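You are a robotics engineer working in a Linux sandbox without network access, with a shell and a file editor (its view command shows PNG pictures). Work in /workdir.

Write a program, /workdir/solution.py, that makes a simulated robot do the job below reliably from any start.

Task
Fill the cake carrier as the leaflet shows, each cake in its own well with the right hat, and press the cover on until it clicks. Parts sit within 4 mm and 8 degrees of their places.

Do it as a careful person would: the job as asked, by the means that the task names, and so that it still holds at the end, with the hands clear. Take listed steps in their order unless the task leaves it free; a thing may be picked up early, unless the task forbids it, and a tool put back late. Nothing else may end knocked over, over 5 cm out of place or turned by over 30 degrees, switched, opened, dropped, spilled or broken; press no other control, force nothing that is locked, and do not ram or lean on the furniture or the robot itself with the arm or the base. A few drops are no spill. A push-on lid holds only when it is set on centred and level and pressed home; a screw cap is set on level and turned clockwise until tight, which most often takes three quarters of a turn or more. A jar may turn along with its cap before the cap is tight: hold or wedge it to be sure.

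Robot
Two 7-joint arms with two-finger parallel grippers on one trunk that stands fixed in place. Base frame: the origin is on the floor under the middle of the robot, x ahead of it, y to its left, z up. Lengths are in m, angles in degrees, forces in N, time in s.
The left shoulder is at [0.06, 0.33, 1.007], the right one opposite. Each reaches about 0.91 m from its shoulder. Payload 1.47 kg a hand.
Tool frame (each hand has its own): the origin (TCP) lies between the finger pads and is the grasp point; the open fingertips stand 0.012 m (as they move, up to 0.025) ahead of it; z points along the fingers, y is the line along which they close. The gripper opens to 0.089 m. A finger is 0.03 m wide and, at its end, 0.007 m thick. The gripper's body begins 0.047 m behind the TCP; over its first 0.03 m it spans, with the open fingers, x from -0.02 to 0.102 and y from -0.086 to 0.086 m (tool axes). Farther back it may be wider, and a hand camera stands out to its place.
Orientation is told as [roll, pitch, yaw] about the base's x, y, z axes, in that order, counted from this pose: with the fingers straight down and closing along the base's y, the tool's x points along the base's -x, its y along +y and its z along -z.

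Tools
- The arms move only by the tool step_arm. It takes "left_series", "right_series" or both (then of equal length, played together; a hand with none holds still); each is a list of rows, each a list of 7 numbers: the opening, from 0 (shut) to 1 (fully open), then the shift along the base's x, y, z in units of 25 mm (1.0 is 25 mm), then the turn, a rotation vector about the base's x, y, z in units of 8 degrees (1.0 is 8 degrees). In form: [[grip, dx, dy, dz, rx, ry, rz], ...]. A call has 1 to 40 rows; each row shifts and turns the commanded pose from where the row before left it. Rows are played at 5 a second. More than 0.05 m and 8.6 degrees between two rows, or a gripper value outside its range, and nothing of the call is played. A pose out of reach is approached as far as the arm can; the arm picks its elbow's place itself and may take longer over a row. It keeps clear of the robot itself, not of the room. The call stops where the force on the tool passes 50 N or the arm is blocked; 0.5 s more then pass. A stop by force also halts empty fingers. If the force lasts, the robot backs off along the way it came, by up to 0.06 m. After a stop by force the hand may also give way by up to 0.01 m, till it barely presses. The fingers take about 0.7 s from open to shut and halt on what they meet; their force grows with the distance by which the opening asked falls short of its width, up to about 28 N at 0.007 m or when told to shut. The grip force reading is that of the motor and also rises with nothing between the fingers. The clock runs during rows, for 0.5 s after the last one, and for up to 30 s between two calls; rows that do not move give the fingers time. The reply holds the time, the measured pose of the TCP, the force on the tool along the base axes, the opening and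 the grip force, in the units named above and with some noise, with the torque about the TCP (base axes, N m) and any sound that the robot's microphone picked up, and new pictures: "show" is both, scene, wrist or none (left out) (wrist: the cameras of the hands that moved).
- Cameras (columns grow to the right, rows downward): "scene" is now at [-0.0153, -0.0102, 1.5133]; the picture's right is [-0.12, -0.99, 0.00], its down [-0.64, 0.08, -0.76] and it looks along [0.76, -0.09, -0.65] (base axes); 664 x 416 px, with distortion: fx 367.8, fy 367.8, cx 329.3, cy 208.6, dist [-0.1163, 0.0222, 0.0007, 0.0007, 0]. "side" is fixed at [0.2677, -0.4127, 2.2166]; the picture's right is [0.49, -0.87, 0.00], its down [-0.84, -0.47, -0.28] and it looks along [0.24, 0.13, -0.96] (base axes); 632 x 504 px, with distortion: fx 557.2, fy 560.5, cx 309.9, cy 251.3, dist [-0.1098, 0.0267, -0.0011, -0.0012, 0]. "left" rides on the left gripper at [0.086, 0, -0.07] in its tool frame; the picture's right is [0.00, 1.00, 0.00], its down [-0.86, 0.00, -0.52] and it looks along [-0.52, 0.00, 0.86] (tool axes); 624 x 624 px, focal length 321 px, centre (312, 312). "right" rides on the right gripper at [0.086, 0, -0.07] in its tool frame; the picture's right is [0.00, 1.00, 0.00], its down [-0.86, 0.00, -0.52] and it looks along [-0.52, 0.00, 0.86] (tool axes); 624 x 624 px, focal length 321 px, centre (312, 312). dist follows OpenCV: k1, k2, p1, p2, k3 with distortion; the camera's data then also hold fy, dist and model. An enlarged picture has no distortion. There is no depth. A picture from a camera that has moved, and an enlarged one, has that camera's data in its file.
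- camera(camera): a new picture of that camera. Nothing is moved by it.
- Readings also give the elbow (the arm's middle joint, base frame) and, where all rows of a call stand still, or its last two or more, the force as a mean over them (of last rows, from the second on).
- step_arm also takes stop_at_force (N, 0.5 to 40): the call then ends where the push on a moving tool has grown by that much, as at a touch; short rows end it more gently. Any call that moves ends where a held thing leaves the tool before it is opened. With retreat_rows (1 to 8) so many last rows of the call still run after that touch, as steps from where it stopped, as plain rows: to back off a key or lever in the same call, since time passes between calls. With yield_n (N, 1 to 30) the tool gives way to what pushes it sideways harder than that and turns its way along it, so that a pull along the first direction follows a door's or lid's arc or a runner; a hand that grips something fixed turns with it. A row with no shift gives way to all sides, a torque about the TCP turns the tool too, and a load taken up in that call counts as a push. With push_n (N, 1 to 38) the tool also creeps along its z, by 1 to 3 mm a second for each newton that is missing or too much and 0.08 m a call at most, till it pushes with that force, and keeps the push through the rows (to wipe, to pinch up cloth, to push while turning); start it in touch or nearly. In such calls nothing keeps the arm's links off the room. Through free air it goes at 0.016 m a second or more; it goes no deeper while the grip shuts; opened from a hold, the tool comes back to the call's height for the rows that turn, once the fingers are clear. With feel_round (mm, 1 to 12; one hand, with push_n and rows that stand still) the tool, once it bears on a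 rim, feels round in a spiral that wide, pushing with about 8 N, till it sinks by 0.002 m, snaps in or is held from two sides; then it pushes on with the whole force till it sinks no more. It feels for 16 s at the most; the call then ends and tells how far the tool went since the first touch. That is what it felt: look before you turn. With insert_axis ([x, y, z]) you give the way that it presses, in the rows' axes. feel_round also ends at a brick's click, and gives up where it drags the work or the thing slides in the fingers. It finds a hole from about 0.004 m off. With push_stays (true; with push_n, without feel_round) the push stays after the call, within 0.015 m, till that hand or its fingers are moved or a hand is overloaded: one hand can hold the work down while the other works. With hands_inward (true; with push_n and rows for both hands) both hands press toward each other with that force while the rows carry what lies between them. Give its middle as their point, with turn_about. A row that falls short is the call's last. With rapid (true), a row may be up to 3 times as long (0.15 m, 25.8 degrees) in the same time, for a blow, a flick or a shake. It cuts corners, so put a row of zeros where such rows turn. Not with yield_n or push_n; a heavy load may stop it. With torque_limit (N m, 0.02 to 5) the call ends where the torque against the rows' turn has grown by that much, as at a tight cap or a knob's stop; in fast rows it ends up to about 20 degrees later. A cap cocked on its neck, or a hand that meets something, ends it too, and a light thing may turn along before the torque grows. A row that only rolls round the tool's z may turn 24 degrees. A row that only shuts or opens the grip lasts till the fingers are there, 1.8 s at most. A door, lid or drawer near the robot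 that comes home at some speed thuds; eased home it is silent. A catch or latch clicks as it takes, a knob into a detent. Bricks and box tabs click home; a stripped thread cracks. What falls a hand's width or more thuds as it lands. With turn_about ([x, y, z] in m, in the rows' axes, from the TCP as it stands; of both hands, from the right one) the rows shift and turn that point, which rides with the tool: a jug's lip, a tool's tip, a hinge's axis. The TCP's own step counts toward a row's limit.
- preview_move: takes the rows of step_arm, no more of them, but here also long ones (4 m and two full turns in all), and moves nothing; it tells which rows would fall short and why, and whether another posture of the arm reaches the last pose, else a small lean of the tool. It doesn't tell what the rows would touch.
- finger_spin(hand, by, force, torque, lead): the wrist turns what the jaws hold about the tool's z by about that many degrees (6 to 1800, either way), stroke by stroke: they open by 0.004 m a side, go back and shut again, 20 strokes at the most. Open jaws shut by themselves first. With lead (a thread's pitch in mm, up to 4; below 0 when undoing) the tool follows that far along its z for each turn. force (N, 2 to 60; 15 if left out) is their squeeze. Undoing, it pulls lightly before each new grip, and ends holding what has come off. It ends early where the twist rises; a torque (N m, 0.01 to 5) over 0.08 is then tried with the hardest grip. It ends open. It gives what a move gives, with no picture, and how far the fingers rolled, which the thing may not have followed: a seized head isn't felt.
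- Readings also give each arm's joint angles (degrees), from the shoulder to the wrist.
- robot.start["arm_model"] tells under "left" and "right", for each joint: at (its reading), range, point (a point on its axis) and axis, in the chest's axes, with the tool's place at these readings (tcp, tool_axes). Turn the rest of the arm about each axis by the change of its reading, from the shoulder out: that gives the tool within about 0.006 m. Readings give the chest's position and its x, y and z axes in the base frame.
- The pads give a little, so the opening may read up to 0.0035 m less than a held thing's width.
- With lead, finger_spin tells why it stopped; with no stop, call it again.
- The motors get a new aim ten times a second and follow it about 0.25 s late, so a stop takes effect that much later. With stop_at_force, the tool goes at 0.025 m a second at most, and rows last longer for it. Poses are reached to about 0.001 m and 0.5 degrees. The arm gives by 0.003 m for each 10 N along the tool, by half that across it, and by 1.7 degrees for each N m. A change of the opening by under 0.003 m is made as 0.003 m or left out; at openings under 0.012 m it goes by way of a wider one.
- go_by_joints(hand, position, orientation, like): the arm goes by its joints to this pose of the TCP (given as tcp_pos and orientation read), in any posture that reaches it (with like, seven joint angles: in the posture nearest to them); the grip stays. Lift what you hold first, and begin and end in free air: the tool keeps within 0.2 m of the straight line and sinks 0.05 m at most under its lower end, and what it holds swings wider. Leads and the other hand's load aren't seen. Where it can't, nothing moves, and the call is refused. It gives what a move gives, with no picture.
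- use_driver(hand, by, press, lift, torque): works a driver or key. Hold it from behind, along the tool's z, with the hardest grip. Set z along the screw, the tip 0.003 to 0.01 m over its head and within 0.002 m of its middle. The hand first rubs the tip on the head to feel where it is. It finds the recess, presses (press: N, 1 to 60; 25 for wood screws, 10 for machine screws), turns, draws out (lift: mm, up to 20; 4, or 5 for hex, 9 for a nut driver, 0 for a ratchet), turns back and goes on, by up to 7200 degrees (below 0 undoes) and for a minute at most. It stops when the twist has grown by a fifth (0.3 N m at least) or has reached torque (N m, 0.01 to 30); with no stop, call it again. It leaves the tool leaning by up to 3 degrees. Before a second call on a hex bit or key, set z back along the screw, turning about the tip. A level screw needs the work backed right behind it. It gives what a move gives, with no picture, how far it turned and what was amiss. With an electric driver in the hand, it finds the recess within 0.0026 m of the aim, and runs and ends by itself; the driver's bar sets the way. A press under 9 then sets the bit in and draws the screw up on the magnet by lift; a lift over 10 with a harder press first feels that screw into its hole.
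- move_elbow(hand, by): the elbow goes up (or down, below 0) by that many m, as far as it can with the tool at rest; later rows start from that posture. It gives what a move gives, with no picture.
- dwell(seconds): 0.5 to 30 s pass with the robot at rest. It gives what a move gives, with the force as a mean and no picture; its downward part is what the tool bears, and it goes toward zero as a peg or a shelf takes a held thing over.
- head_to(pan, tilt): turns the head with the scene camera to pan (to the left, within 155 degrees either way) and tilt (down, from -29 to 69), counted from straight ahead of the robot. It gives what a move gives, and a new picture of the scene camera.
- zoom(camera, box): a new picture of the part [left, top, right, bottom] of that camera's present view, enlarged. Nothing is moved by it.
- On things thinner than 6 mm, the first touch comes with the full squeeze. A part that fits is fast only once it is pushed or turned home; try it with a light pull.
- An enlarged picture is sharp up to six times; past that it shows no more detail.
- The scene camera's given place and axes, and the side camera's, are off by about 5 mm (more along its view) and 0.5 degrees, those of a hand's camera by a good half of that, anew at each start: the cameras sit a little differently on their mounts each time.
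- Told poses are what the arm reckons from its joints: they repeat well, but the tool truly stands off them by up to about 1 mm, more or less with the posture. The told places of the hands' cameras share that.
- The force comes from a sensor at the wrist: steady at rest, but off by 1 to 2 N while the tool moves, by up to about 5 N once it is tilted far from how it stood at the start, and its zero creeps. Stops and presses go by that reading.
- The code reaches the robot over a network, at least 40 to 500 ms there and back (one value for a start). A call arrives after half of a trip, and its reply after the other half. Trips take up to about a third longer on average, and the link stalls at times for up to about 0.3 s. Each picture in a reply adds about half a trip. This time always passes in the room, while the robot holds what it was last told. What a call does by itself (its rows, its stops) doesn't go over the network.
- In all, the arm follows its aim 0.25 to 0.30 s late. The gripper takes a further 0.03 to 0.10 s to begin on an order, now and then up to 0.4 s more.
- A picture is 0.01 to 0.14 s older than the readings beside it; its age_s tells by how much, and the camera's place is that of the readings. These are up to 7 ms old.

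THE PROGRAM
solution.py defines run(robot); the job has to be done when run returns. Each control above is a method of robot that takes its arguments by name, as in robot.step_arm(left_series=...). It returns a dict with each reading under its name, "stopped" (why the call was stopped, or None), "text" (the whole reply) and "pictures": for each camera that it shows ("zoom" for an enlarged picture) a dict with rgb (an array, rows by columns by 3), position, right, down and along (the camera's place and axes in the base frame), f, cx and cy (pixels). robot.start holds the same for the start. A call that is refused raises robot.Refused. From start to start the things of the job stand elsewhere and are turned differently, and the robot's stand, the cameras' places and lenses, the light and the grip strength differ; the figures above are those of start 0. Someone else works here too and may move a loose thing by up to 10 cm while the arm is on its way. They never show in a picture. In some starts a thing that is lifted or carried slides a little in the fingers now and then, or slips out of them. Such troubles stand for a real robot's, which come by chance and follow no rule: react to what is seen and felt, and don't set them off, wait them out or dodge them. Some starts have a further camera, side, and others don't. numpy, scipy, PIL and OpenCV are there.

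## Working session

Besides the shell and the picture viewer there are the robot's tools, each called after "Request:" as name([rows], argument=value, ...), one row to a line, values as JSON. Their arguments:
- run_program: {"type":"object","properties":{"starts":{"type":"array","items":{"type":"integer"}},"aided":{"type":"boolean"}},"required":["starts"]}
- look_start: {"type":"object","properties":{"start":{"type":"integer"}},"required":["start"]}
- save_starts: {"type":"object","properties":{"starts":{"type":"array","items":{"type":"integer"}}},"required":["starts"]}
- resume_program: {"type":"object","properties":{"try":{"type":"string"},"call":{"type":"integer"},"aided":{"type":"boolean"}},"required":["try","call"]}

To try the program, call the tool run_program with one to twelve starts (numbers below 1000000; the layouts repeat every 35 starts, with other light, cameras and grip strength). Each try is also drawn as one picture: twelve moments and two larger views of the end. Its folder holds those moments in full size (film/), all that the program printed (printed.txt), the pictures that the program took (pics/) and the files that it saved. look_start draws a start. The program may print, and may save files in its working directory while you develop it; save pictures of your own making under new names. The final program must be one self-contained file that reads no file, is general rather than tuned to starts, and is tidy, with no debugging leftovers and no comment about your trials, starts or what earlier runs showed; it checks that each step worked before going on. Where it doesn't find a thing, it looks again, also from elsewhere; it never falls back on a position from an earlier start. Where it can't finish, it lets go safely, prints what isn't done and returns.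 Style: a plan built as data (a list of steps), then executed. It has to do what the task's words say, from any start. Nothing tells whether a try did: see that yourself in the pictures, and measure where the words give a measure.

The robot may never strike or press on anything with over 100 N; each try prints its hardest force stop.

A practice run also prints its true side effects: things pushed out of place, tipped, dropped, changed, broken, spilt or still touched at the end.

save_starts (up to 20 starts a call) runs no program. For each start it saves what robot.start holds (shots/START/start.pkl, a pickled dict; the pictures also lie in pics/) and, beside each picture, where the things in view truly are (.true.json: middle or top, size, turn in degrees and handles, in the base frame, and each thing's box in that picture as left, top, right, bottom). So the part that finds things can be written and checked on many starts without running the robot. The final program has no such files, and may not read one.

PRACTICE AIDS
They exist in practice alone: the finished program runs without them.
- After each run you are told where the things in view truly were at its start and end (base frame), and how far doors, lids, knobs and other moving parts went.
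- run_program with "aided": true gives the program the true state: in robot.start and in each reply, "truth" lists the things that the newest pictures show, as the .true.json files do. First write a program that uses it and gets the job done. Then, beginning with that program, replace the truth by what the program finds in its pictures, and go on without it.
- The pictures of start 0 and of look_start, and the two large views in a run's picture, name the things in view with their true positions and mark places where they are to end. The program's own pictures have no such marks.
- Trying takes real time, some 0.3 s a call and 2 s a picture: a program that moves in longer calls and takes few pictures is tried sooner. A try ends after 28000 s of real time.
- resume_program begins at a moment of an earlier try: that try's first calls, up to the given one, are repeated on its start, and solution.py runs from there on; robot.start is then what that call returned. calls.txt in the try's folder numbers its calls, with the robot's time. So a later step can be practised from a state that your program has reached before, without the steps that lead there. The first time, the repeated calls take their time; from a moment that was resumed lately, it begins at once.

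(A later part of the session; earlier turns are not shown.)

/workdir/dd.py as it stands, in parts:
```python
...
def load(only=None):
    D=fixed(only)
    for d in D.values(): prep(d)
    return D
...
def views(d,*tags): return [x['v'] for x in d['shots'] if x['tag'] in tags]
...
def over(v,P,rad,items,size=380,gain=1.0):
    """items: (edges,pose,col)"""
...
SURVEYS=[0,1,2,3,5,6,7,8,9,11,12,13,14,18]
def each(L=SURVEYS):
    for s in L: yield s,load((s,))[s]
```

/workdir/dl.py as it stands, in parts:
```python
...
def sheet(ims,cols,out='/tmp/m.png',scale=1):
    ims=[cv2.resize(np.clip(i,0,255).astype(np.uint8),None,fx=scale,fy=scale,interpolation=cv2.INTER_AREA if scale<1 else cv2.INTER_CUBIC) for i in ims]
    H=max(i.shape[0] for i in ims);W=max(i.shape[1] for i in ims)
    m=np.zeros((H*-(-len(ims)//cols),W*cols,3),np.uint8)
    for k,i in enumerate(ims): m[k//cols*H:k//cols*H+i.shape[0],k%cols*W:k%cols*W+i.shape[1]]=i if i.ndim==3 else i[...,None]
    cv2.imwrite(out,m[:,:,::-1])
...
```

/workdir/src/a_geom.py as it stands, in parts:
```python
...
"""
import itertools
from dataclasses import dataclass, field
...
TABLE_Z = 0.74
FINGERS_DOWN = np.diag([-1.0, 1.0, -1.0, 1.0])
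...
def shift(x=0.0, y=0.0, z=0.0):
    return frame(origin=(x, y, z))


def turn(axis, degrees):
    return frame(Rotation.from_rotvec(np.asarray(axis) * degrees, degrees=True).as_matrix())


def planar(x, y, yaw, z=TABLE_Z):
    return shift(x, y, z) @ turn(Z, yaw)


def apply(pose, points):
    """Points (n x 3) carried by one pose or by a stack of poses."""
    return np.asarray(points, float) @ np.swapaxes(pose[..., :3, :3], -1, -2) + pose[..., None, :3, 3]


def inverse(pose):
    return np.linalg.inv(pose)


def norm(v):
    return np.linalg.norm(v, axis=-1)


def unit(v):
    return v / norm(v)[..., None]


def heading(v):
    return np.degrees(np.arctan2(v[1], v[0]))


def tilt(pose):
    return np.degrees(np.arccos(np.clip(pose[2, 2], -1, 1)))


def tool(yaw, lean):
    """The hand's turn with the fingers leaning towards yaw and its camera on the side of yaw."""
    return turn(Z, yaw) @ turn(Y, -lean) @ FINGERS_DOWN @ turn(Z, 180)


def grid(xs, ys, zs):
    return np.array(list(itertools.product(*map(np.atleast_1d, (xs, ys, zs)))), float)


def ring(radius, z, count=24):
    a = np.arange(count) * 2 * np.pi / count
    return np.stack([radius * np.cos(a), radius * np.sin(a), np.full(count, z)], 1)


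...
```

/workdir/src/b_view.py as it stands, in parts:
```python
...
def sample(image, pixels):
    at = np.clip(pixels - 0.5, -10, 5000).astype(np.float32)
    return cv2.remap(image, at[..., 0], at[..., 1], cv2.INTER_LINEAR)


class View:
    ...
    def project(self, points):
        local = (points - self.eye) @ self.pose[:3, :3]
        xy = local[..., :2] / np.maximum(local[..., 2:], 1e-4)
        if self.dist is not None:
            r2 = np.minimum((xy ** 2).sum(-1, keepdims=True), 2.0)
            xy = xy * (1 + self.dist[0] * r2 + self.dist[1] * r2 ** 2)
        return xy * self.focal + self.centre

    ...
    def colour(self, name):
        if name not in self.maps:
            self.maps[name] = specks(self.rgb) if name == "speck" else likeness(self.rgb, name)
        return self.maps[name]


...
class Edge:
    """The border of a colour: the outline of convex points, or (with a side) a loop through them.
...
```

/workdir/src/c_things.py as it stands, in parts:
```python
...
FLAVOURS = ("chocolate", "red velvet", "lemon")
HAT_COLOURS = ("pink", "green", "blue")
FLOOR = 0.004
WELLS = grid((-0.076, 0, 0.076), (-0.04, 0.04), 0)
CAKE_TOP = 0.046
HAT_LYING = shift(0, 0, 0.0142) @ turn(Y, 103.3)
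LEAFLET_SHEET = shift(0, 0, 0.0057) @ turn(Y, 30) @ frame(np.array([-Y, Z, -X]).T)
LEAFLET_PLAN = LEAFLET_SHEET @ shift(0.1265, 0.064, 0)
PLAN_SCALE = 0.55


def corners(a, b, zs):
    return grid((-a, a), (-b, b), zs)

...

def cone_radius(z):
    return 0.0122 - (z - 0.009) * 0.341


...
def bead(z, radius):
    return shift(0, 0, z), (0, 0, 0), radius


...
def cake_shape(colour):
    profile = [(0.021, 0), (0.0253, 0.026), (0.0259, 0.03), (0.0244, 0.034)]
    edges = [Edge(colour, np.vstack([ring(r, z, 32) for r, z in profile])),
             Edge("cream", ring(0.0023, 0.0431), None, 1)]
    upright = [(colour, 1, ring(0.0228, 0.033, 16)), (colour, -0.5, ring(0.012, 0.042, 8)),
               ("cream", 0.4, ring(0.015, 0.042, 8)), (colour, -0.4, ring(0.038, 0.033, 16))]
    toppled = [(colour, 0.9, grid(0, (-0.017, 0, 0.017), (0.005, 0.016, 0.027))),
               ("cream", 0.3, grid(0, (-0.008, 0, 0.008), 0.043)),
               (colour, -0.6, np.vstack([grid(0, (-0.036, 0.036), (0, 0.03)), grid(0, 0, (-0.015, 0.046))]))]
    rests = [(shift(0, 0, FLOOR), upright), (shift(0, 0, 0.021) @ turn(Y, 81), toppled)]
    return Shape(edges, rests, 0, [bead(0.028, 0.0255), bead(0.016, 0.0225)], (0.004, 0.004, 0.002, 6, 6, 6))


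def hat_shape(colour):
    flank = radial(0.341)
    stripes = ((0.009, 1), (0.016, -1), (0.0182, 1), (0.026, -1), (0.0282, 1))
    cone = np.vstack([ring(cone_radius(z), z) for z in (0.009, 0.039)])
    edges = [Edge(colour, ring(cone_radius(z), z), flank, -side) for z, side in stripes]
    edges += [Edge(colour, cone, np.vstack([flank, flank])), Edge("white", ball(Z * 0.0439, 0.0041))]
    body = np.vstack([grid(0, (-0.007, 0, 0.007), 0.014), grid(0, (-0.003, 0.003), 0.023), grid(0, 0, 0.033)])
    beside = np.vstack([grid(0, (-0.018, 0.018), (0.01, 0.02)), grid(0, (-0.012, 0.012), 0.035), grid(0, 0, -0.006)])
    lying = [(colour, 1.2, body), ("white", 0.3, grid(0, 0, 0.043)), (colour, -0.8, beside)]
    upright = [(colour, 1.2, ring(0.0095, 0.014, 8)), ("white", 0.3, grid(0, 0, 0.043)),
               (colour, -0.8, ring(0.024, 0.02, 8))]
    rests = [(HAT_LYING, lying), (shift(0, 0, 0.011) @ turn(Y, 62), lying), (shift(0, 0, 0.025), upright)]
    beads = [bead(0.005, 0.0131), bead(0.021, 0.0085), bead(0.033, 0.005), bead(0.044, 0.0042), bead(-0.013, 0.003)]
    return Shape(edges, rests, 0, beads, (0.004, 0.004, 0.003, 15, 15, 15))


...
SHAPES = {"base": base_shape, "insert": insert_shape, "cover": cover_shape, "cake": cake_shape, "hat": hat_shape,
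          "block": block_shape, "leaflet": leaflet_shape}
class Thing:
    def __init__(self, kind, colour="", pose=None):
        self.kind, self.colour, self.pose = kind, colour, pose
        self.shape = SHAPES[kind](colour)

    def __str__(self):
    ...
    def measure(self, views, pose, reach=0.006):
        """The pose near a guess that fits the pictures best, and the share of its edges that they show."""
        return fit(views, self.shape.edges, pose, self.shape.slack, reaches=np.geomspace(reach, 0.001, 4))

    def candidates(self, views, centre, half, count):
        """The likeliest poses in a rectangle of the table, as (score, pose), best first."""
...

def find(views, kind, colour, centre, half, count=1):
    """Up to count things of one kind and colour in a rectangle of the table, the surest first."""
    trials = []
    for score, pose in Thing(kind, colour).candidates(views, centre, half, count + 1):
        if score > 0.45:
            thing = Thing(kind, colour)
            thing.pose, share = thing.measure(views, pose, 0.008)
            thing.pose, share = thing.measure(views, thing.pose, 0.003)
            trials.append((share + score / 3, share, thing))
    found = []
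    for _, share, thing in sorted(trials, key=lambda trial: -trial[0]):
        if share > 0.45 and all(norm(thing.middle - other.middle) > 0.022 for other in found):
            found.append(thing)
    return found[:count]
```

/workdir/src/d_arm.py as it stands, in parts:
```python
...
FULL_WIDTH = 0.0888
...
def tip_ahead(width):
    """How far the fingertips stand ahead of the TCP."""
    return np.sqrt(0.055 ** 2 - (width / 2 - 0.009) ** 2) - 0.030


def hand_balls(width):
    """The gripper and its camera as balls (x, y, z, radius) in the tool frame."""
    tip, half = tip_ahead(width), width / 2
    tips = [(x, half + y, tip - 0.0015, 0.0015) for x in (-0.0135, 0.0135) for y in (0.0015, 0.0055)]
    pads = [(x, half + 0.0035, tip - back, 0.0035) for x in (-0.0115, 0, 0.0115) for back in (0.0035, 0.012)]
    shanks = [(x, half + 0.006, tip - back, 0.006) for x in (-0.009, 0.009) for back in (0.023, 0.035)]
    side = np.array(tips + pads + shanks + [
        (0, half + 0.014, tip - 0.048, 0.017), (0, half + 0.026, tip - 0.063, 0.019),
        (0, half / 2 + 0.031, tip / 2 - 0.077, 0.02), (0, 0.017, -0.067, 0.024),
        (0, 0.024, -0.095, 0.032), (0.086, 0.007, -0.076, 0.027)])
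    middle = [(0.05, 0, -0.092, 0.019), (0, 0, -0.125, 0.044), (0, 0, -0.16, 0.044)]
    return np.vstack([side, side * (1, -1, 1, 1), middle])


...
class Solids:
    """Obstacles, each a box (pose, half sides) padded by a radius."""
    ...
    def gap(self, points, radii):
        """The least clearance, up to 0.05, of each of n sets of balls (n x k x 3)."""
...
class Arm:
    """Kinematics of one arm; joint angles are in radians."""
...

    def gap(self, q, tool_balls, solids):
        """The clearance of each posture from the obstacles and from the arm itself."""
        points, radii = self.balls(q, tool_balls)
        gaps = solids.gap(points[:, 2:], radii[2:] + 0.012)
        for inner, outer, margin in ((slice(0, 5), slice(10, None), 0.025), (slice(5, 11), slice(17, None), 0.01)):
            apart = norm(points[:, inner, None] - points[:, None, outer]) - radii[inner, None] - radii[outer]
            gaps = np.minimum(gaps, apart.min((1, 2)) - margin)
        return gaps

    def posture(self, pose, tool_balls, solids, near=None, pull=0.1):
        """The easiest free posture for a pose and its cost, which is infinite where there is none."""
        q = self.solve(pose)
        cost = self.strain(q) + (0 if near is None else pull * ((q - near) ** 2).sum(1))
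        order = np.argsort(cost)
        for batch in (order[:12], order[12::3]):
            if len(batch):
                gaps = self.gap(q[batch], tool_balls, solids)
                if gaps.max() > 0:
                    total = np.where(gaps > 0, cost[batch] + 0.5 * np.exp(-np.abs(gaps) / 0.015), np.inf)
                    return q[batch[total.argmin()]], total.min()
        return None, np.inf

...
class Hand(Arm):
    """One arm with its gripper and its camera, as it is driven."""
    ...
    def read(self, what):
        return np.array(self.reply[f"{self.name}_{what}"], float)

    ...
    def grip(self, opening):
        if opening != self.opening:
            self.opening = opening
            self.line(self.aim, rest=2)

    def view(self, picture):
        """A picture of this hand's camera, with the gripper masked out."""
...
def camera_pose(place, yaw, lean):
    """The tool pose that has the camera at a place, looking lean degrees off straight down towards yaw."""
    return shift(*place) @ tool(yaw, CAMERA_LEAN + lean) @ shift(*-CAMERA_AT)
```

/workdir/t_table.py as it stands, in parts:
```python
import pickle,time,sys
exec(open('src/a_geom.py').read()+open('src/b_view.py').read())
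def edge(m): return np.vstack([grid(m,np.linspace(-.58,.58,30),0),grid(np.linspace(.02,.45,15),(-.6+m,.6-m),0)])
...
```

```bash
cd /workdir && python3 - <<'E'
s=open('src/c_things.py').read()
s=s.replace('''    edges = [Edge(colour, np.vstack([ring(r, z, 32) for r, z in profile])),
             Edge("cream", ring(0.0023, 0.0431), None, 1)]''','''    body = np.vstack([ring(r, z, 32) for r, z in profile])
    edges = [Edge(colour, body, np.outer(body[:, 2] == 0, -Z)), Edge("cream", ring(0.0023, 0.0431), None, 1)]''')
s=s.replace('[bead(0.028, 0.0255), bead(0.016, 0.0225)]','[bead(0.025, 0.026)]')
s=s.replace('''(shift(0, 0, 0.025), upright)]''','''(shift(0, 0, 0.03), upright)]''')
s=s.replace('''PLAN_SCALE = 0.55
''','''PLAN_SCALE = 0.55
# The printed colours, as logarithms of their red, green and blue against the paper's.
INKS = {"chocolate": (-1.01, -1.1, -1.14), "red velvet": (-0.54, -1.03, -1.06), "lemon": (-0.11, -0.36, -0.87),
        "pink": (-0.48, -0.87, -0.67), "green": (-1.04, -0.67, -0.97), "blue": (-1.05, -0.81, -0.51)}
''')
a=s.index('def find(')
s=s[:a]+'''def find(views, kind, colour, centre, half, count=1):
    """Up to count things of one kind and colour in a rectangle of the table, the surest first."""
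    trials = []
    for score, pose in Thing(kind, colour).candidates(views, centre, half, count + 1):
        if score > 0.4:
            thing = Thing(kind, colour)
            thing.pose, _ = thing.measure(views, pose, 0.008)
            thing.pose, thing.share = thing.measure(views, thing.pose, 0.003)
            trials.append((thing.share + score / 3, thing))
    found = []
    for _, thing in sorted(trials, key=lambda trial: -trial[0]):
        if all(norm(thing.middle - other.middle) > 0.02 for other in found):
            found.append(thing)
    return found[:count]


def read_leaflet(view, leaflet):
    """The flavour and the hat that the leaflet's view from above shows in each well, or None if it is unclear."""
    pose, share = fit([view], leaflet.shape.edges[1:], leaflet.pose, leaflet.shape.slack)

    def colours(points):
        return sample(view.rgb, view.project(apply(pose @ LEAFLET_PLAN, points * PLAN_SCALE))[None])[0] + 1

    def ink(well, radii, names):
        seen = np.log(colours(np.vstack([ring(r, 0) for r in radii]) + well).mean(0) / paper)
        name = min(names, key=lambda name: norm(seen - INKS[name]))
        return name if norm(seen - INKS[name]) < 0.3 else None

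    paper = np.median(colours(grid((-0.038, 0.038), (-0.06, -0.04, 0.04, 0.06), 0)), 0)
    recipe = [(ink(well, (0.0215, 0.023), FLAVOURS), ink(well, (0.006, 0.008, 0.01), HAT_COLOURS)) for well in WELLS]
    return recipe if share > 0.7 and all(map(all, recipe)) else None
'''
s=s.replace('''        self.shape = SHAPES[kind](colour)
''','''        self.shape, self.share = SHAPES[kind](colour), 0.0
''')
open('src/c_things.py','w').write(s)
E
cat > src/e_room.py <<'E'

# ---------------------------------------------------------------- planning grips

@dataclass(eq=False)
class Grip:
    """The tool's pose in a thing's frame, and the openings that go with it."""
    pose: np.ndarray
    width: float
    squeeze: float
    approach: float
    release: float
    cost: float


def grips(height, openings, leans, slides=(0.0,), depths=(0.006,), yaw=0, cost=0.0):
    """Grips on a point of the thing's axis that lies slide off the pads' middle and depth behind their tips.

    leans maps each lean to its cost; later slides and depths cost more than earlier ones.
    """
    return [Grip(shift(z=height) @ tool(yaw, lean) @ shift(-slide, 0, depth - tip_ahead(openings[0])), *openings,
                 cost + extra + 0.12 * i + 0.2 * j)
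            for lean, extra in leans.items() for i, slide in enumerate(slides) for j, depth in enumerate(depths)]


BAND = (0.024, 0.018, 0.04, 0.036)
CAKE = (0.046, 0.0445, 0.066, 0.06)
GRIPS = {
    "insert": grips(0.034, (0.06, 0, 0.08, 0.075), {10: 0, 25: 0, 35: 0.05, 45: 0.2}, yaw=90)
    + grips(0.034, (0.013, 0, 0.04, 0.03), {0: 0, 20: 0, 35: 0.05, 45: 0.2}),
    "cover": grips(0.136, (0.016, 0, 0.05, 0.04), {0: 0, 15: 0.1, 30: 0.3, 45: 0.7}),
    "cake": grips(0.029, CAKE, {10: 0, 25: 0, 35: 0.1, 45: 0.3, 70: 1}, (-0.002, -0.007), (0.006, 0.004)),
    "hat": grips(0.0045, BAND, {66: 0, 72: 0, 78: 0.05, 84: 0.3}, (-0.005, -0.008, -0.011), (0.004, 0.002))
    + grips(0.0045, BAND, {95: 0, 105: 0, 120: 0.1, 135: 0.3}, (0.0, 0.006), (0.005, 0.0025)),
}
RISE = {"insert": 0.08, "cake": 0.085, "hat": 0.08, "cover": 0.125}


@dataclass
class Reach:
    """A hand at a thing: the tool's pose, and the arm's posture when it hovers above that."""
    hand: Hand
    grip: Grip
    pose: np.ndarray
    posture: np.ndarray
    cost: float


@dataclass
class Place:
    """Where a thing is or is to go: the fingers stay above the deck and may let it sink the last bit."""
    pose: np.ndarray
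    deck: float = TABLE_Z
    sink: float = 0.0
    host: Thing = None


class Room:
    """The table with the things on it, and the ways to take hold of them."""

    def __init__(self, table, hands):
        self.table, self.hands = table, hands
        self.things, self.views = [], []

    def boxes(self, hand, height=0.0):
        """The furniture and the robot's other parts, with all up to a height above the table barred."""
        other = next(one for one in self.hands if one is not hand)
        points, radii = other.balls(other.home[None], hand_balls(FULL_WIDTH))
        boxes = [(self.table @ shift(0.375, 0, -0.1), (0.375, 0.6, 0.1 + height), 0),
                 (self.table @ shift(0, 1.11, 0), (2, 0.5, 2), 0),
                 (shift(-0.3, 0, 0.6), (0.46, 0.5, 0.16), 0), (shift(-0.15, 0, 1), (0, 0, 0.6), 0.05)]
        boxes += [(shift(*point), (0, 0, 0), radius + 0.01) for point, radius in zip(points[0], radii)]
        if not self.things:
            boxes += [(self.table @ shift(0.375, 0, 0), (0.375, 0.6, 0.15), 0),
                      (self.table @ shift(0.62, 0.15, 0), (0.22, 0.4, 0.35), 0)]
        return boxes

    def others(self, *skip):
        return [part for thing in self.things if thing not in skip for part in thing.boxes()]

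    def reach(self, hand, thing, grip, place, placing):
        """The best way for a hand to have this grip on the thing at a place."""
        count = thing.shape.turns or 24
        poses = np.array([place.pose @ turn(Z, 360 * k / count) for k in range(count)]) @ grip.pose
        wrists = apply(poses, [-Arm.HAND * Z])[:, 0] - hand.shoulder
        poses = poses[(np.abs(poses[:, 2, 1]) < 0.22) & (poses[:, 2, 2] < -0.08) & (norm(wrists) < 0.72)]
        best = Reach(hand, grip, None, None, np.inf)
        if not len(poses):
            return best
        balls = np.vstack([hand_balls(grip.width), hand_balls(grip.release if placing else grip.approach)])
        lacking = place.deck + 0.0005 - (apply(poses, balls[:, :3])[..., 2] - balls[:, 3]).min(1)
        poses[:, 2, 3] += np.maximum(lacking, 0)
        poses = poses[lacking < place.sink + 0.0003]
        if not len(poses):
            return best
        others = self.others(thing, place.host)
        near, points = Solids(others), apply(poses, balls[:, :3])
        gaps = np.min([near.gap(points + Z * lift, balls[:, 3]) for lift in (0, 0.012, 0.03, 0.055)], 0)
        outward = unit((poses[:, :3, 3] - hand.shoulder) * (1, 1, 0))
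        costs = 2 * np.exp(-np.abs(gaps) / 0.003) + grip.cost
        order = np.argsort(costs - (poses[:, :3, 2] * outward).sum(1) - 0.2 * (poses[:, :3, 0] * outward).sum(1))
        solids, tried = Solids(self.boxes(hand) + others), 0
        for k in order[gaps[order] > 0.0012][:8]:
            hull = balls * (1, 1, 1, 0) - (0, 0, 0, 0.012)
            low, strain = hand.posture(poses[k], balls, solids, bare=True)
            if low is not None:
                high, more = hand.posture(shift(z=RISE[thing.kind]) @ poses[k], balls, solids, low, 1.0, bare=True)
                cost = costs[k] + (strain + more) / 2
                if cost < best.cost:
                    best = Reach(hand, grip, poses[k], high, cost)
                tried += high is not None
            if tried == 2:
                break
        return best

    def reaches(self, thing, place, placing, choices=None):
        """All that is feasible of the hands and grips, cheapest first."""
        choices = choices or itertools.product(self.hands, GRIPS[thing.kind])
        found = [self.reach(hand, thing, grip, place, placing) for hand, grip in choices]
        return sorted((one for one in found if one.cost < np.inf), key=lambda one: one.cost)

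    def spots(self, thing, towards):
        """Free places on the bare table, those with room round them and near a point first."""
        rest, balls = thing.shape.rests[0][0], thing.balls()
        rest = rest if thing.kind == "hat" else np.eye(4)
        centres = apply(self.table, grid(np.arange(0.07, 0.5, 0.04), np.arange(-0.52, 0.5, 0.04), 0))
        yaws = {"cake": [0], "hat": np.arange(0, 360, 30)}.get(thing.kind, np.arange(0, 180, 30))
        poses = np.array([planar(x, y, yaw) @ rest for x, y, _ in centres for yaw in yaws])
        points = apply(poses, balls[:, :3])
        gaps = Solids(self.others(thing)).gap(points, balls[:, 3])
        on_table = np.abs(apply(inverse(self.table), points.reshape(-1, 3)) - (0.375, 0, 0)) < (0.34, 0.56, 1)
        fine = (gaps > 0.015) & on_table.reshape(len(poses), -1).all(1)
        order = np.argsort(norm(poses[:, :2, 3] - towards[:2]) - 6 * gaps)
        return [Place(poses[k], sink=0.003) for k in order[fine[order]] if self.bare(thing, poses[k])]

    def bare(self, thing, pose):
        """Whether the last survey showed the table's wood there, or the thing itself."""
        points = (ring(0.035, 0, 8) + pose[:3, 3]) * (1, 1, 0) + Z * TABLE_Z
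        pixels = [view.project(points)[None] for view in self.views]
        wood = [sample(view.colour("wood"), at) * sample(view.open, at) for view, at in zip(self.views, pixels)]
        return not wood or np.max(wood, 0).min() > 0.5

    def transfer(self, thing, goal):
        """How to pick a thing up and where to put it: (cost, reach, place), at the goal or at a spot on the way."""
        picks = self.reaches(thing, Place(thing.pose), False)
        if not picks:
            return np.inf, None, None
        finals = self.reaches(thing, goal, True) if goal else []
        options = [(pick.cost + final.cost, pick, goal) for pick in picks for final in finals
                   if (pick.hand, pick.grip) == (final.hand, final.grip)]
        direct = min(options, key=lambda option: option[0], default=(np.inf, None, None))
        if direct[0] < 5 or (goal and not finals):
            return direct
        options, towards = [direct], (goal.pose if goal else thing.pose)[:3, 3]
        for spot in self.spots(thing, towards)[:600]:
            onward = 0.0
            if goal:
                onward = min(final.cost + self.reach(final.hand, thing, final.grip, Place(spot.pose), False).cost
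                             for final in varied(finals))
            if onward < 7:
                cost, pick = min(((pick.cost + self.reach(pick.hand, thing, pick.grip, spot, True).cost, pick)
                                  for pick in varied(picks)), key=lambda option: option[0])
                if cost < np.inf:
                    options.append((2 + onward + cost / 2, pick, spot))
            if len(options) > 6:
                break
        return min(options, key=lambda option: option[0])


def varied(reaches):
    """The cheapest of each hand and lean among reaches sorted by cost."""
    kinds = {}
    for one in reaches:
        kinds.setdefault((one.hand, *np.round(one.grip.pose[:3, 2], 2)), one)
    return list(kinds.values())[:6]
E
python3 - <<'E'
s=open('src/e_room.py').read()
s=s.replace('''            hull = balls * (1, 1, 1, 0) - (0, 0, 0, 0.012)
''','')
open('src/e_room.py','w').write(s)
s=open('src/d_arm.py').read()
s=s.replace('''    def gap(self, q, tool_balls, solids):
        """The clearance of each posture from the obstacles and from the arm itself."""
        points, radii = self.balls(q, tool_balls)
        gaps = solids.gap(points[:, 2:], radii[2:] + 0.012)
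''','''    def gap(self, q, tool_balls, solids, bare=False):
        """The clearance of each posture from itself and from the obstacles; bare leaves the tool out of the latter."""
        points, radii = self.balls(q, tool_balls)
        moving = slice(2, len(self.RADII) if bare else None)
        gaps = solids.gap(points[:, moving], radii[moving] + 0.012)
''')
s=s.replace('near=None, pull=0.1):','near=None, pull=0.1, bare=False):').replace('self.gap(q[batch], tool_balls, solids)','self.gap(q[batch], tool_balls, solids, bare)')
open('src/d_arm.py','w').write(s)
E
cat > t_plan.py <<'E'
from dd import *
import json
TB=pickle.load(open('tables.pkl','rb'))
F={**pickle.load(open('/tmp/F0.pkl','rb')),**pickle.load(open('/tmp/F1.pkl','rb'))}
class R: pass
def build(s):
    r=R(); r.start=pickle.load(open(f'shots/{s}/start.pkl','rb')); H=[Hand(r,n) for n in('left','right')]; room=Room(TB[s],H); yaw=heading(TB[s][:,0])
    for h,y,lean in zip(H,(.38,-.42),(0,12)):
        S=Solids(room.boxes(h)); h.home=min((h.posture(camera_pose(np.maximum(apply(TB[s],[[.15,y,.47]])[0],(.42,-9,0)),yaw+d,lean),hand_balls(FULL_WIDTH),S) for d in(0,12,-12)),key=lambda x:x[1])[0]
    room.things=[Thing(*x) for x in F[s]]
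    return room
def desc(p): return f"{p.hand.name[0]}{tilt(p.grip.pose@FINGERS_DOWN):.0f}"
if __name__=='__main__':
  for s in SURVEYS[int(sys.argv[1])::2]:
    room=build(s); one=lambda k:[t for t in room.things if t.kind==k]
    if not one('cover'): continue
    base=one('base')[0]; B=base.pose; out=[]; t0=time.time()
    def do(cands,goal):
        for _ in range(3):
            if not cands: out.append('none'); return
            (c,pick,place),th=min(((room.transfer(t,goal),t) for t in cands),key=lambda x:x[0][0])
            if pick is None: out.append(f'FAIL {th} {th.pose[:3,3].round(3)} picks={len(room.reaches(th,Place(th.pose),False))} finals={len(room.reaches(th,goal,True))}'); th.pose=goal.pose; break
            out.append(f"{desc(pick)}:{c:.1f}"+('' if place is goal else '>')); th.pose=place.pose
            if place is goal: break
        done.append(th); return th
    done=[]
    ins=do(one('insert'),Place(B@shift(z=FLOOR),TABLE_Z+.022,host=base)); out.append('|')
    rec=[('lemon','blue'),('chocolate','pink'),('red velvet','green'),('red velvet','green'),('chocolate','pink'),('lemon','blue')]
    W=apply(B,WELLS); C={}
    for i in np.argsort(-norm(W-room.hands[0].shoulder)):
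        C[i]=do([t for t in one('cake') if t.colour==rec[i][0] and t not in done],Place(shift(*W[i])@shift(z=FLOOR),TABLE_Z+.0225,.0,ins))
    out.append('|')
    for i in np.argsort(-norm(W-room.hands[1].shoulder)):
        do([t for t in one('hat') if t.colour==rec[i][1] and t not in done],Place(shift(*W[i])@shift(z=FLOOR+CAKE_TOP),TABLE_Z+.0505,.008,C[i]))
    out.append('|')
    do(one('cover'),Place(B@shift(z=FLOOR),host=base))
    print(s,' '.join(out),f'{time.time()-t0:.0f}s',flush=True)
E
export OMP_NUM_THREADS=1 OPENBLAS_NUM_THREADS=1; timeout 550 python3 t_plan.py 0 > /tmp/o1 2>&1 & timeout 550 python3 t_plan.py 1; wait; cat /tmp/o1
```

```text
1 l10:0.3 | r10:0.6 r10:0.3 r10:0.4 l10:1.0 l10:0.8 l10:0.5 | r120:3.6> l72:0.8 r135:4.1> l72:1.1 r66:0.5 r78:0.8 r135:4.0> r72:0.9 r135:4.1> r72:0.9 | r15:0.5 26s
3 l25:0.3 | r10:0.5 r10:0.4 r25:1.0 l10:0.6 l10:0.4 l10:0.3 | r78:2.6 r66:1.0 r78:2.0 none FAIL green hat [ 0.451 -0.451  0.755] picks=0 finals=26 r66:2.4 | r15:0.5 12s
6 l25:0.6 | r10:0.5 r10:0.2 r10:0.3 l10:0.8 l10:0.6 l10:0.6 | r120:3.4> l72:1.1 r66:0.4 FAIL blue hat [ 0.8   -0.387  0.754] picks=0 finals=36 FAIL blue hat [ 0.508 -0.379  0.763] picks=0 finals=36 r78:1.3 FAIL pink hat [ 0.73  -0.271  0.752] picks=0 finals=36 | r0:0.4 18s
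11 l25:2.4> l20:0.3 | r25:0.6 r25:0.9 r10:0.4 l10:0.5 l10:0.3 l10:0.3 | r72:0.5 r72:1.0 l95:3.4> l72:0.8 FAIL green hat [ 0.521 -0.33   0.754] picks=0 finals=36 r105:2.6> l78:0.5 r78:4.0 | FAIL cover [ 0.769 -0.419  0.741] picks=0 finals=6 19s
13 r25:0.6 | r10:0.4 r10:0.5 r10:0.4 r25:0.7 l10:0.8 l10:0.7 | r135:4.0> l72:1.2 r72:0.9 r66:1.1 l105:3.8> r78:0.9 r135:3.7> r78:0.9 FAIL pink hat [ 0.501 -0.402  0.754] picks=0 finals=36 | r0:0.4 23s
18 l10:0.2 | l10:0.6 r10:0.5 l10:0.5 r10:0.6 l10:1.4 r25:0.9 | r72:0.9 r72:1.2 r72:1.0 l72:1.0 r120:4.9> l72:1.2 l135:4.4> l78:1.4 | r0:0.4 17s
0 l25:0.5 | r25:0.7 r10:0.3 r10:0.4 l10:0.6 l10:0.6 l10:0.6 | r72:0.8 FAIL green hat [ 0.69  -0.428  0.754] picks=0 finals=30 r72:0.8 r135:3.8> r72:1.0 FAIL green hat [ 0.801 -0.281  0.756] picks=0 finals=30 r72:0.8 | r30:1.5 17s
2 r25:0.6 | r10:0.3 r10:0.4 r10:0.4 l10:1.9 l10:0.9 l10:1.1 | r78:1.4 r105:4.2> r72:1.1 r105:3.3> r72:1.1 r95:3.8> r72:1.2 FAIL pink hat [ 0.404 -0.315  0.754] picks=0 finals=36 r105:3.6> l78:1.1 | r0:0.4 22s
5 l25:0.4 | r25:0.5 r25:0.4 r25:0.4 l25:0.5 l10:0.6 l10:0.4 | r72:1.5 r95:3.5> r72:1.1 r72:0.5 none r105:2.9> r78:0.6 l78:1.3 | FAIL cover [ 0.837 -0.448  0.739] picks=0 finals=2 18s
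7 l10:0.2 | l25:0.8 l10:0.3 l10:0.3 l10:0.4 r10:0.5 l10:0.4 | r120:3.4> l78:0.9 r66:0.3 l95:3.8> l72:0.9 FAIL green hat [ 0.667 -0.358  0.753] picks=0 finals=36 r78:0.9 r120:3.5> l78:0.7 | r30:1.0 20s
9 l35:1.0 | r25:0.4 r25:0.4 r10:0.3 l10:0.7 l10:0.3 l10:0.5 | FAIL blue hat [ 0.651 -0.424  0.753] picks=0 finals=36 r66:0.4 r72:1.3 r105:3.4> r72:1.0 r78:1.8 none | r15:0.7 16s
12 l10:0.2 | r10:0.6 l10:0.4 l10:0.4 l10:0.3 l10:0.3 l10:0.3 | r72:0.7 r72:1.0 l72:0.8 r78:1.4 none r105:2.6> r78:0.5 | r45:2.2 15s
14 l25:0.3 | r25:1.1 r10:0.7 l10:1.0 l10:0.6 l10:0.6 l10:0.5 | r78:4.4> l78:1.4 r72:1.2 r105:3.6> r78:1.2 FAIL blue hat [ 0.577 -0.194  0.754] picks=0 finals=24 r105:2.9> l78:0.7 none | r45:2.0 12s
```

```bash
cd /workdir && python3 - <<'E'
s=open('src/c_things.py').read()
s=s.replace('''        return fit(views, self.shape.edges, pose, self.shape.slack, reaches=np.geomspace(reach, 0.001, 4))
''','''        pose, share = fit(views, self.shape.edges, pose, self.shape.slack, np.geomspace(reach, 0.001, 4))
        if self.kind == "hat":
            above = apply(pose, HAT_BAND)[:, 2].min() - TABLE_Z
            sight = pose[:3, 3] - views[-1].eye
            if abs(above) < 0.003:
                pose = shift(*(-sight * above / sight[2])) @ pose
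        return pose, share
''')
s=s.replace('''def cone_radius''','''HAT_BAND = np.vstack([ring(0.0125, z, 48) for z in (0, 0.009)])


def cone_radius''') if 0 else s.replace('''LEAFLET_SHEET =''','''HAT_BAND = np.vstack([ring(0.0125, z, 48) for z in (0, 0.009)])
LEAFLET_SHEET =''',1)
open('src/c_things.py','w').write(s)
s=open('t_plan.py').read()
s=s.replace('''    return room''','''    for t in room.things:
        if t.kind=='hat':
            a=apply(t.pose,HAT_BAND)[:,2].min()-TABLE_Z
            if abs(a)<.008: t.pose=shift(z=-a)@t.pose
    return room''')
open('t_plan.py','w').write(s)
E
cat > a.py <<'E'
from t_plan import *
ims=[]
for s,d in each():
    room=build(s)
    for t in room.things:
        if t.kind in('hat','cover') and not room.reaches(t,Place(t.pose),False):
            vs=views(d,'s0','s3'); v=min(vs,key=lambda v:norm((v.eye-t.middle)[:2]))
            im=over(v,t.middle,.1 if t.kind=='hat' else .25,[(t.shape.edges,t.pose,(255,0,0))],300); cv2.putText(im,f"{s} {t} {tilt(t.pose):.0f} {t.pose[:2,3].round(2)} h{heading(t.pose[:,2 if t.kind=='hat' else 0]):.0f}",(2,14),0,.42,(255,255,255),1); ims.append(im)
sheet(ims,5)
E
python3 a.py
```

```text
(no output)
```

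View /tmp/m.png

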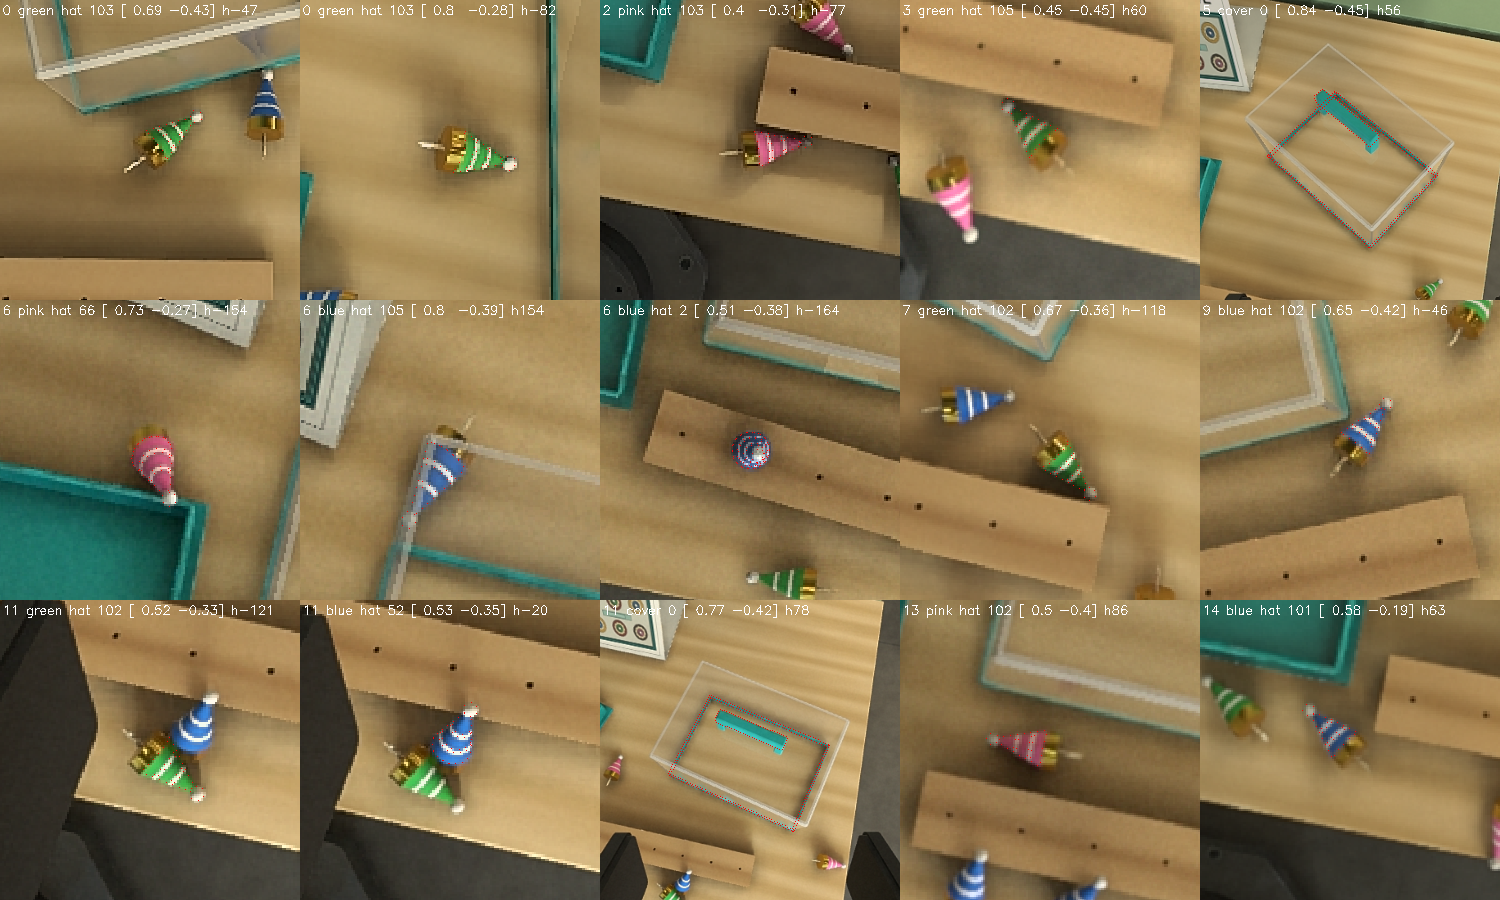

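```bash
cd /workdir && python3 - <<'E'
s=open('src/e_room.py').read()
a=s.index('@dataclass(eq=False)'); b=s.index('@dataclass\nclass Reach')
s=s[:a]+'''@dataclass(eq=False)
class Grip:
    """The tool's pose in a thing's frame, the openings that go with it and how far it may be rolled."""
    pose: np.ndarray
    width: float
    squeeze: float
    approach: float
    release: float
    roll: float
    cost: float


def grips(height, jaws, leans, slides=(0.0,), depths=(0.006,), yaw=0, skew=0, cost=0.0, flip=False):
    """Grips on a point of the thing's axis that lies slide off the pads' middle and depth behind their tips.

    leans maps each lean to its cost; later slides and depths cost more than earlier ones.
    With flip, each also comes with the camera on the other side.
    """
    return [Grip(shift(z=height) @ turn(X, skew) @ tool(yaw, lean) @ shift(-slide, 0, depth - tip_ahead(jaws[0]))
                 @ turn(Z, half_turn), *jaws, cost + extra + 0.12 * i + 0.2 * j)
            for lean, extra in leans.items() for i, slide in enumerate(slides) for j, depth in enumerate(depths)
            for half_turn in (0, 180)[:1 + flip]]


# The width held; the openings to squeeze, to approach and to let go; the greatest roll.
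TAB_ENDS = (0.06, 0, 0.08, 0.075, 5)
TAB_FACES = (0.013, 0, 0.04, 0.03, 5)
HANDLE = (0.016, 0, 0.046, 0.04, 35)
CAKE = (0.046, 0.0445, 0.066, 0.06, 13)
BAND = (0.024, 0.018, 0.038, 0.036, 25)
CONE = (0.015, 0.008, 0.028, 0.026, 35)
PICK = (0.003, 0, 0.012, 0.012, 45)
GRIPS = {
    "insert": grips(0.034, TAB_ENDS, {10: 0, 25: 0, 35: 0.05, 45: 0.2}, yaw=90)
    + grips(0.034, TAB_FACES, {0: 0, 20: 0, 35: 0.05, 45: 0.2}),
    "cover": grips(0.136, HANDLE, {0: 0, 15: 0.1, 30: 0.4, 45: 1.2})
    + [grip for skew in (-25, 25) for grip in grips(0.136, HANDLE, {0: 0, 30: 0.2}, skew=skew, cost=3)],
    "cake": grips(0.029, CAKE, {10: 0, 25: 0, 35: 0.1, 45: 0.3, 70: 1}, (-0.002, -0.007), (0.006, 0.004)),
    "hat": grips(0.0045, BAND, {66: 0, 72: 0, 78: 0.05, 84: 0.3}, (-0.005, -0.008, -0.011), (0.004, 0.002))
    + grips(0.0065, BAND, {60: 0.2, 72: 0}, (-0.012,), (0.004,), cost=0.3)
    + grips(0.0045, BAND, {92: 0, 105: 0, 120: 0.1, 135: 0.3}, (0.0, 0.008), (0.005, 0.0025), flip=True)
    + grips(0.0045, BAND, {92: 0, 105: 0}, (-0.01,), (0.003,), cost=0.3, flip=True)
    + grips(0.023, CONE, {60: 0, 90: 0, 110: 0}, (-0.013,), (0.004,), cost=2, flip=True)
    + grips(-0.009, PICK, {92: 0, 105: 0, 120: 0.1, 135: 0.2}, (0.009,), (0.003,), cost=2, flip=True),
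}


'''+s[b:]
s=s.replace('''    host: Thing = None
''','''    host: Thing = None
    rise: float = 0.08
''')
s=s.replace('shift(z=RISE[thing.kind])','shift(z=place.rise)')
s=s.replace('''        count = thing.shape.turns or 24
        poses = np.array([place.pose @ turn(Z, 360 * k / count) for k in range(count)]) @ grip.pose
''','''        poses = place.pose @ symmetries(thing.shape.turns or 36) @ grip.pose
''')
s=s.replace('''        poses = poses[(np.abs(poses[:, 2, 1]) < 0.22) & (poses[:, 2, 2] < -0.08) & (norm(wrists) < 0.72)]''','''        level = np.abs(poses[:, 2, 1]) < np.sin(np.radians(grip.roll))
        poses = poses[level & (poses[:, 2, 2] < -0.08) & (norm(wrists) < 0.72)]''')
s=s.replace('''costs = 2 * np.exp(-np.abs(gaps) / 0.003) + grip.cost''','''costs = 2 * np.exp(-np.abs(gaps) / 0.003) + 3 * poses[:, 2, 1] ** 2 + grip.cost''')
open('src/e_room.py','w').write(s)
s=open('src/a_geom.py').read()
s=s.replace('''def apply(''','''@functools.cache
def symmetries(count):
    return np.array([turn(Z, 360 * k / count) for k in range(count)])


def apply(''').replace('import itertools','import functools\nimport itertools')
s=s.replace('''def tool(''','''def squared(pose):
    """The pose turned about its own z till its y is level."""
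    return planar(*pose[:2, 3], heading(pose[:, 2]), pose[2, 3]) @ turn(Y, tilt(pose))


def tool(''')
open('src/a_geom.py','w').write(s)
s=open('src/c_things.py').read()
s=s.replace('''        if self.kind == "hat":
            above''','''        if not self.shape.turns:
            pose = squared(pose)
        if self.kind == "hat":
            above''')
open('src/c_things.py','w').write(s)
s=open('src/d_arm.py').read()
s=s.replace('def hand_balls','@functools.cache\ndef hand_balls')
open('src/d_arm.py','w').write(s)
s=open('t_plan.py').read()
s=s.replace("        if t.kind=='hat':","        if t.kind=='hat':\n            t.pose=squared(t.pose)").replace("Place(B@shift(z=FLOOR),host=base)","Place(B@shift(z=FLOOR),host=base,rise=.115)")
s=s.replace('''f"{p.hand.name[0]}{tilt(p.grip.pose@FINGERS_DOWN):.0f}"''','''f"{p.hand.name[0]}{tilt(p.grip.pose@FINGERS_DOWN):.0f}"+{.015:'C',.003:'P'}.get(p.grip.width,'')''')
s=s.replace('''    done=[]''','''    done=[]''').replace("print(s,' '.join(out)","print(s,' '.join(out).split('|',2)[2] if 'FAIL' not in ' '.join(out).rsplit('|',2)[0] else out")
open('t_plan.py','w').write(s)
E
export OMP_NUM_THREADS=1 OPENBLAS_NUM_THREADS=1; timeout 550 python3 t_plan.py 0 > /tmp/o1 2>&1 & timeout 550 python3 t_plan.py 1; wait; cat /tmp/o1
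```

```text
1  r72:0.8 FAIL green hat [ 0.552 -0.477  0.755] picks=23 finals=42 r66:0.6 r78:0.8 r105:3.3> l78:1.0 r105:3.4> r72:1.0 | r0:0.4 26s
3  r72:2.1 r66:1.0 r78:1.5 none FAIL green hat [ 0.451 -0.451  0.754] picks=20 finals=32 r78:2.1 | r15:0.5 11s
6  r105:3.3> l72:1.0 r66:0.4 r105:4.3> r72:0.8 r60C:4.6 r72:1.0 FAIL pink hat [ 0.73  -0.271  0.751] picks=0 finals=42 | r0:0.3 16s
11  r66:0.4 r66:0.9 FAIL green hat [0.537 0.    0.754] picks=86 finals=42 FAIL green hat [ 0.521 -0.33   0.754] picks=12 finals=42 r105:2.7> l78:0.6 r66:1.8 | r25:6.7> r15:1.0 22s
13  r120:3.6> l78:1.2 r72:0.9 r66:1.1 r66:2.6 r105:3.5> l72:1.3 r92P:6.8> l78:1.3 | r0:0.3 34s
18  r66:1.1 r72:1.4 r72:0.6 l72:1.4 FAIL green hat [ 0.483 -0.262  0.752] picks=18 finals=42 FAIL pink hat [ 0.486 -0.208  0.754] picks=33 finals=42 | r0:0.3 33s
0  r72:0.8 r92:3.8> r72:0.9 r72:0.7 r105:3.4> l72:0.9 r105P:5.1> r72:0.8 r66:0.8 | r30:1.2 23s
2  r78:1.3 r105:3.8> r72:1.0 r105:3.2> r78:1.0 r92:3.4> r78:1.1 r105:4.6> l78:1.2 r105:3.4> l78:1.0 | r0:0.2 37s
5  r72:1.4 FAIL green hat [ 0.496 -0.402  0.754] picks=42 finals=42 r72:0.9 none r105:2.7> r78:0.6 l78:1.3 | r25:7.1> r30:1.3 25s
7  FAIL blue hat [ 0.69  -0.155  0.754] picks=50 finals=42 r66:0.3 l105:3.6> r72:1.1 r92:3.7> r78:0.9 r72:0.8 r105:3.0> r78:0.6 | r30:1.1 28s
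9  FAIL blue hat [ 0.651 -0.424  0.754] picks=6 finals=42 r66:0.4 r72:1.3 FAIL green hat [ 0.723 -0.514  0.754] picks=33 finals=42 r72:0.9 none | r15:0.5 20s
12  r72:1.1 r66:1.0 r72:0.7 l78:0.8 none r105:2.6> r78:0.5 | r45:3.0 21s
14  r78:2.3 r72:1.2 r105:3.3> r78:1.0 r105P:4.9> l78:0.7 r105:2.9> l78:0.8 none | r45:2.9 21s
```

```bash
cd /workdir && python3 - <<'E'
s=open('src/e_room.py').read()
a=s.index('    def reach(self'); b=s.index('        others = self.others(thing, place.host)')
s=s[:a]+'''    def reach(self, hand, thing, grip, place, placing):
        """The best way for a hand to have this grip on the thing at a place."""
        poses, balls = grip.poses(thing, place, placing), grip.balls(placing)
        poses = poses[norm(apply(poses, [-Arm.HAND * Z])[:, 0] - hand.shoulder) < 0.72]
        best = Reach(hand, grip, None, None, np.inf)
        if not len(poses):
            return best
'''+s[b:]
s=s.replace('''    roll: float
    cost: float
''','''    roll: float
    cost: float

    def balls(self, placing):
        return np.vstack([hand_balls(self.width), hand_balls(self.release if placing else self.approach)])

    def poses(self, thing, place, placing):
        """The tool poses that have this grip on the thing at a place, from above and clear of the deck."""
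        poses, balls = place.pose @ symmetries(thing.shape.turns or 36) @ self.pose, self.balls(placing)
        poses = poses[(np.abs(poses[:, 2, 1]) < np.sin(np.radians(self.roll))) & (poses[:, 2, 2] < -0.08)]
        lacking = place.deck + 0.0005 - (apply(poses, balls[:, :3])[..., 2] - balls[:, 3]).min(1)
        poses[:, 2, 3] += np.maximum(lacking, 0)
        return poses[lacking < place.sink + 0.0003]
''')
s=s.replace('''Place(poses[k], sink=0.003)''','''Place(poses[k], sink=0.008 if thing.kind == "hat" else 0.002)''')
a=s.index('        options, towards = [direct]')
s=s[:a]+'''        options, spots = [direct], self.spots(thing, (goal.pose if goal else thing.pose)[:3, 3])
        for k, spot in enumerate(spots[:1000]):
            if not k:
                picks = varied(pick for pick in picks if len(pick.grip.poses(thing, spot, True)))
                finals = varied(final for final in finals if len(final.grip.poses(thing, Place(spot.pose), False)))
            onward = min((final.cost + self.reach(final.hand, thing, final.grip, Place(spot.pose), False).cost
                          for final in finals), default=np.inf if goal else 0)
            if onward < 7 and picks:
                cost, pick = min(((pick.cost + self.reach(pick.hand, thing, pick.grip, spot, True).cost, pick)
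                                  for pick in picks), key=lambda option: option[0])
                if cost < np.inf:
                    options.append((2 + onward + cost / 2, pick, spot))
            if len(options) > 6:
                break
        return min(options, key=lambda option: option[0])


def varied(reaches):
    """The cheapest of each hand and turn of the grip among reaches sorted by cost."""
    kinds = {}
    for one in reaches:
        kinds.setdefault((one.hand, *np.round(one.grip.pose[:3, :3], 2).ravel()), one)
    return list(kinds.values())[:8]
'''
open('src/e_room.py','w').write(s)
E
export OMP_NUM_THREADS=1 OPENBLAS_NUM_THREADS=1; timeout 550 python3 t_plan.py 0 > /tmp/o1 2>&1 & timeout 550 python3 t_plan.py 1; wait; cat /tmp/o1
```

```text
1  r72:0.8 r120:3.6> l72:1.0 r66:0.6 r78:0.8 r120:3.3> r72:0.9 r105:3.2> r72:0.9 | r0:0.4 24s
3  r72:2.1 r66:1.0 r78:1.5 none r105:4.1> l78:1.3 r78:2.1 | r15:0.5 13s
6  r105:3.3> l72:1.0 r66:0.4 r105:3.8> r72:0.8 r60C:4.6 r72:1.0 FAIL pink hat [ 0.73  -0.271  0.751] picks=0 finals=42 | r0:0.3 25s
11  r66:0.4 r66:0.9 l92:3.1> l72:0.8 r105P:5.2> l72:0.9 r105:2.7> l78:0.6 r66:1.8 | r25:6.7> r15:1.0 33s
13  r120:3.6> l78:1.2 r72:0.9 r66:1.1 r66:2.6 r105:3.2> r72:1.0 r92P:6.6> l78:1.3 | r0:0.3 29s
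18  r66:1.1 r72:1.4 r72:0.6 l72:1.4 r105:3.9> l72:1.2 r105:3.8> r72:1.4 | r0:0.3 32s
0  r72:0.8 r92:3.2> r72:0.9 r72:0.7 r105:3.3> l72:0.9 r105P:5.1> r72:0.8 r66:0.8 | r30:1.2 27s
2  r78:1.3 r105:3.5> r72:1.0 r105:3.2> r78:1.0 r92:3.4> r78:1.1 r105:4.6> l78:1.2 r105:4.2> l78:1.9 | r0:0.2 41s
5  r72:1.4 r92:3.4> r72:1.1 r72:0.9 none r105:2.7> r78:0.6 l78:1.3 | r25:7.1> r30:1.3 25s
7  l120:3.2> l72:0.7 r66:0.3 l92:3.3> l72:0.7 r92:3.7> r78:0.9 r72:0.8 r105:3.0> r78:0.6 | r30:1.1 30s
9  r105P:5.7> l72:0.8 r66:0.4 r72:1.3 r105:3.1> l72:0.9 r72:0.9 none | r15:0.5 23s
12  r72:1.1 r66:1.0 r72:0.7 l78:0.8 none r105:2.6> r78:0.5 | r45:3.0 21s
14  r78:2.3 r72:1.2 r105:3.3> r78:1.0 r105P:4.9> l78:0.7 r105:2.9> l78:0.8 none | r45:2.9 23s
```

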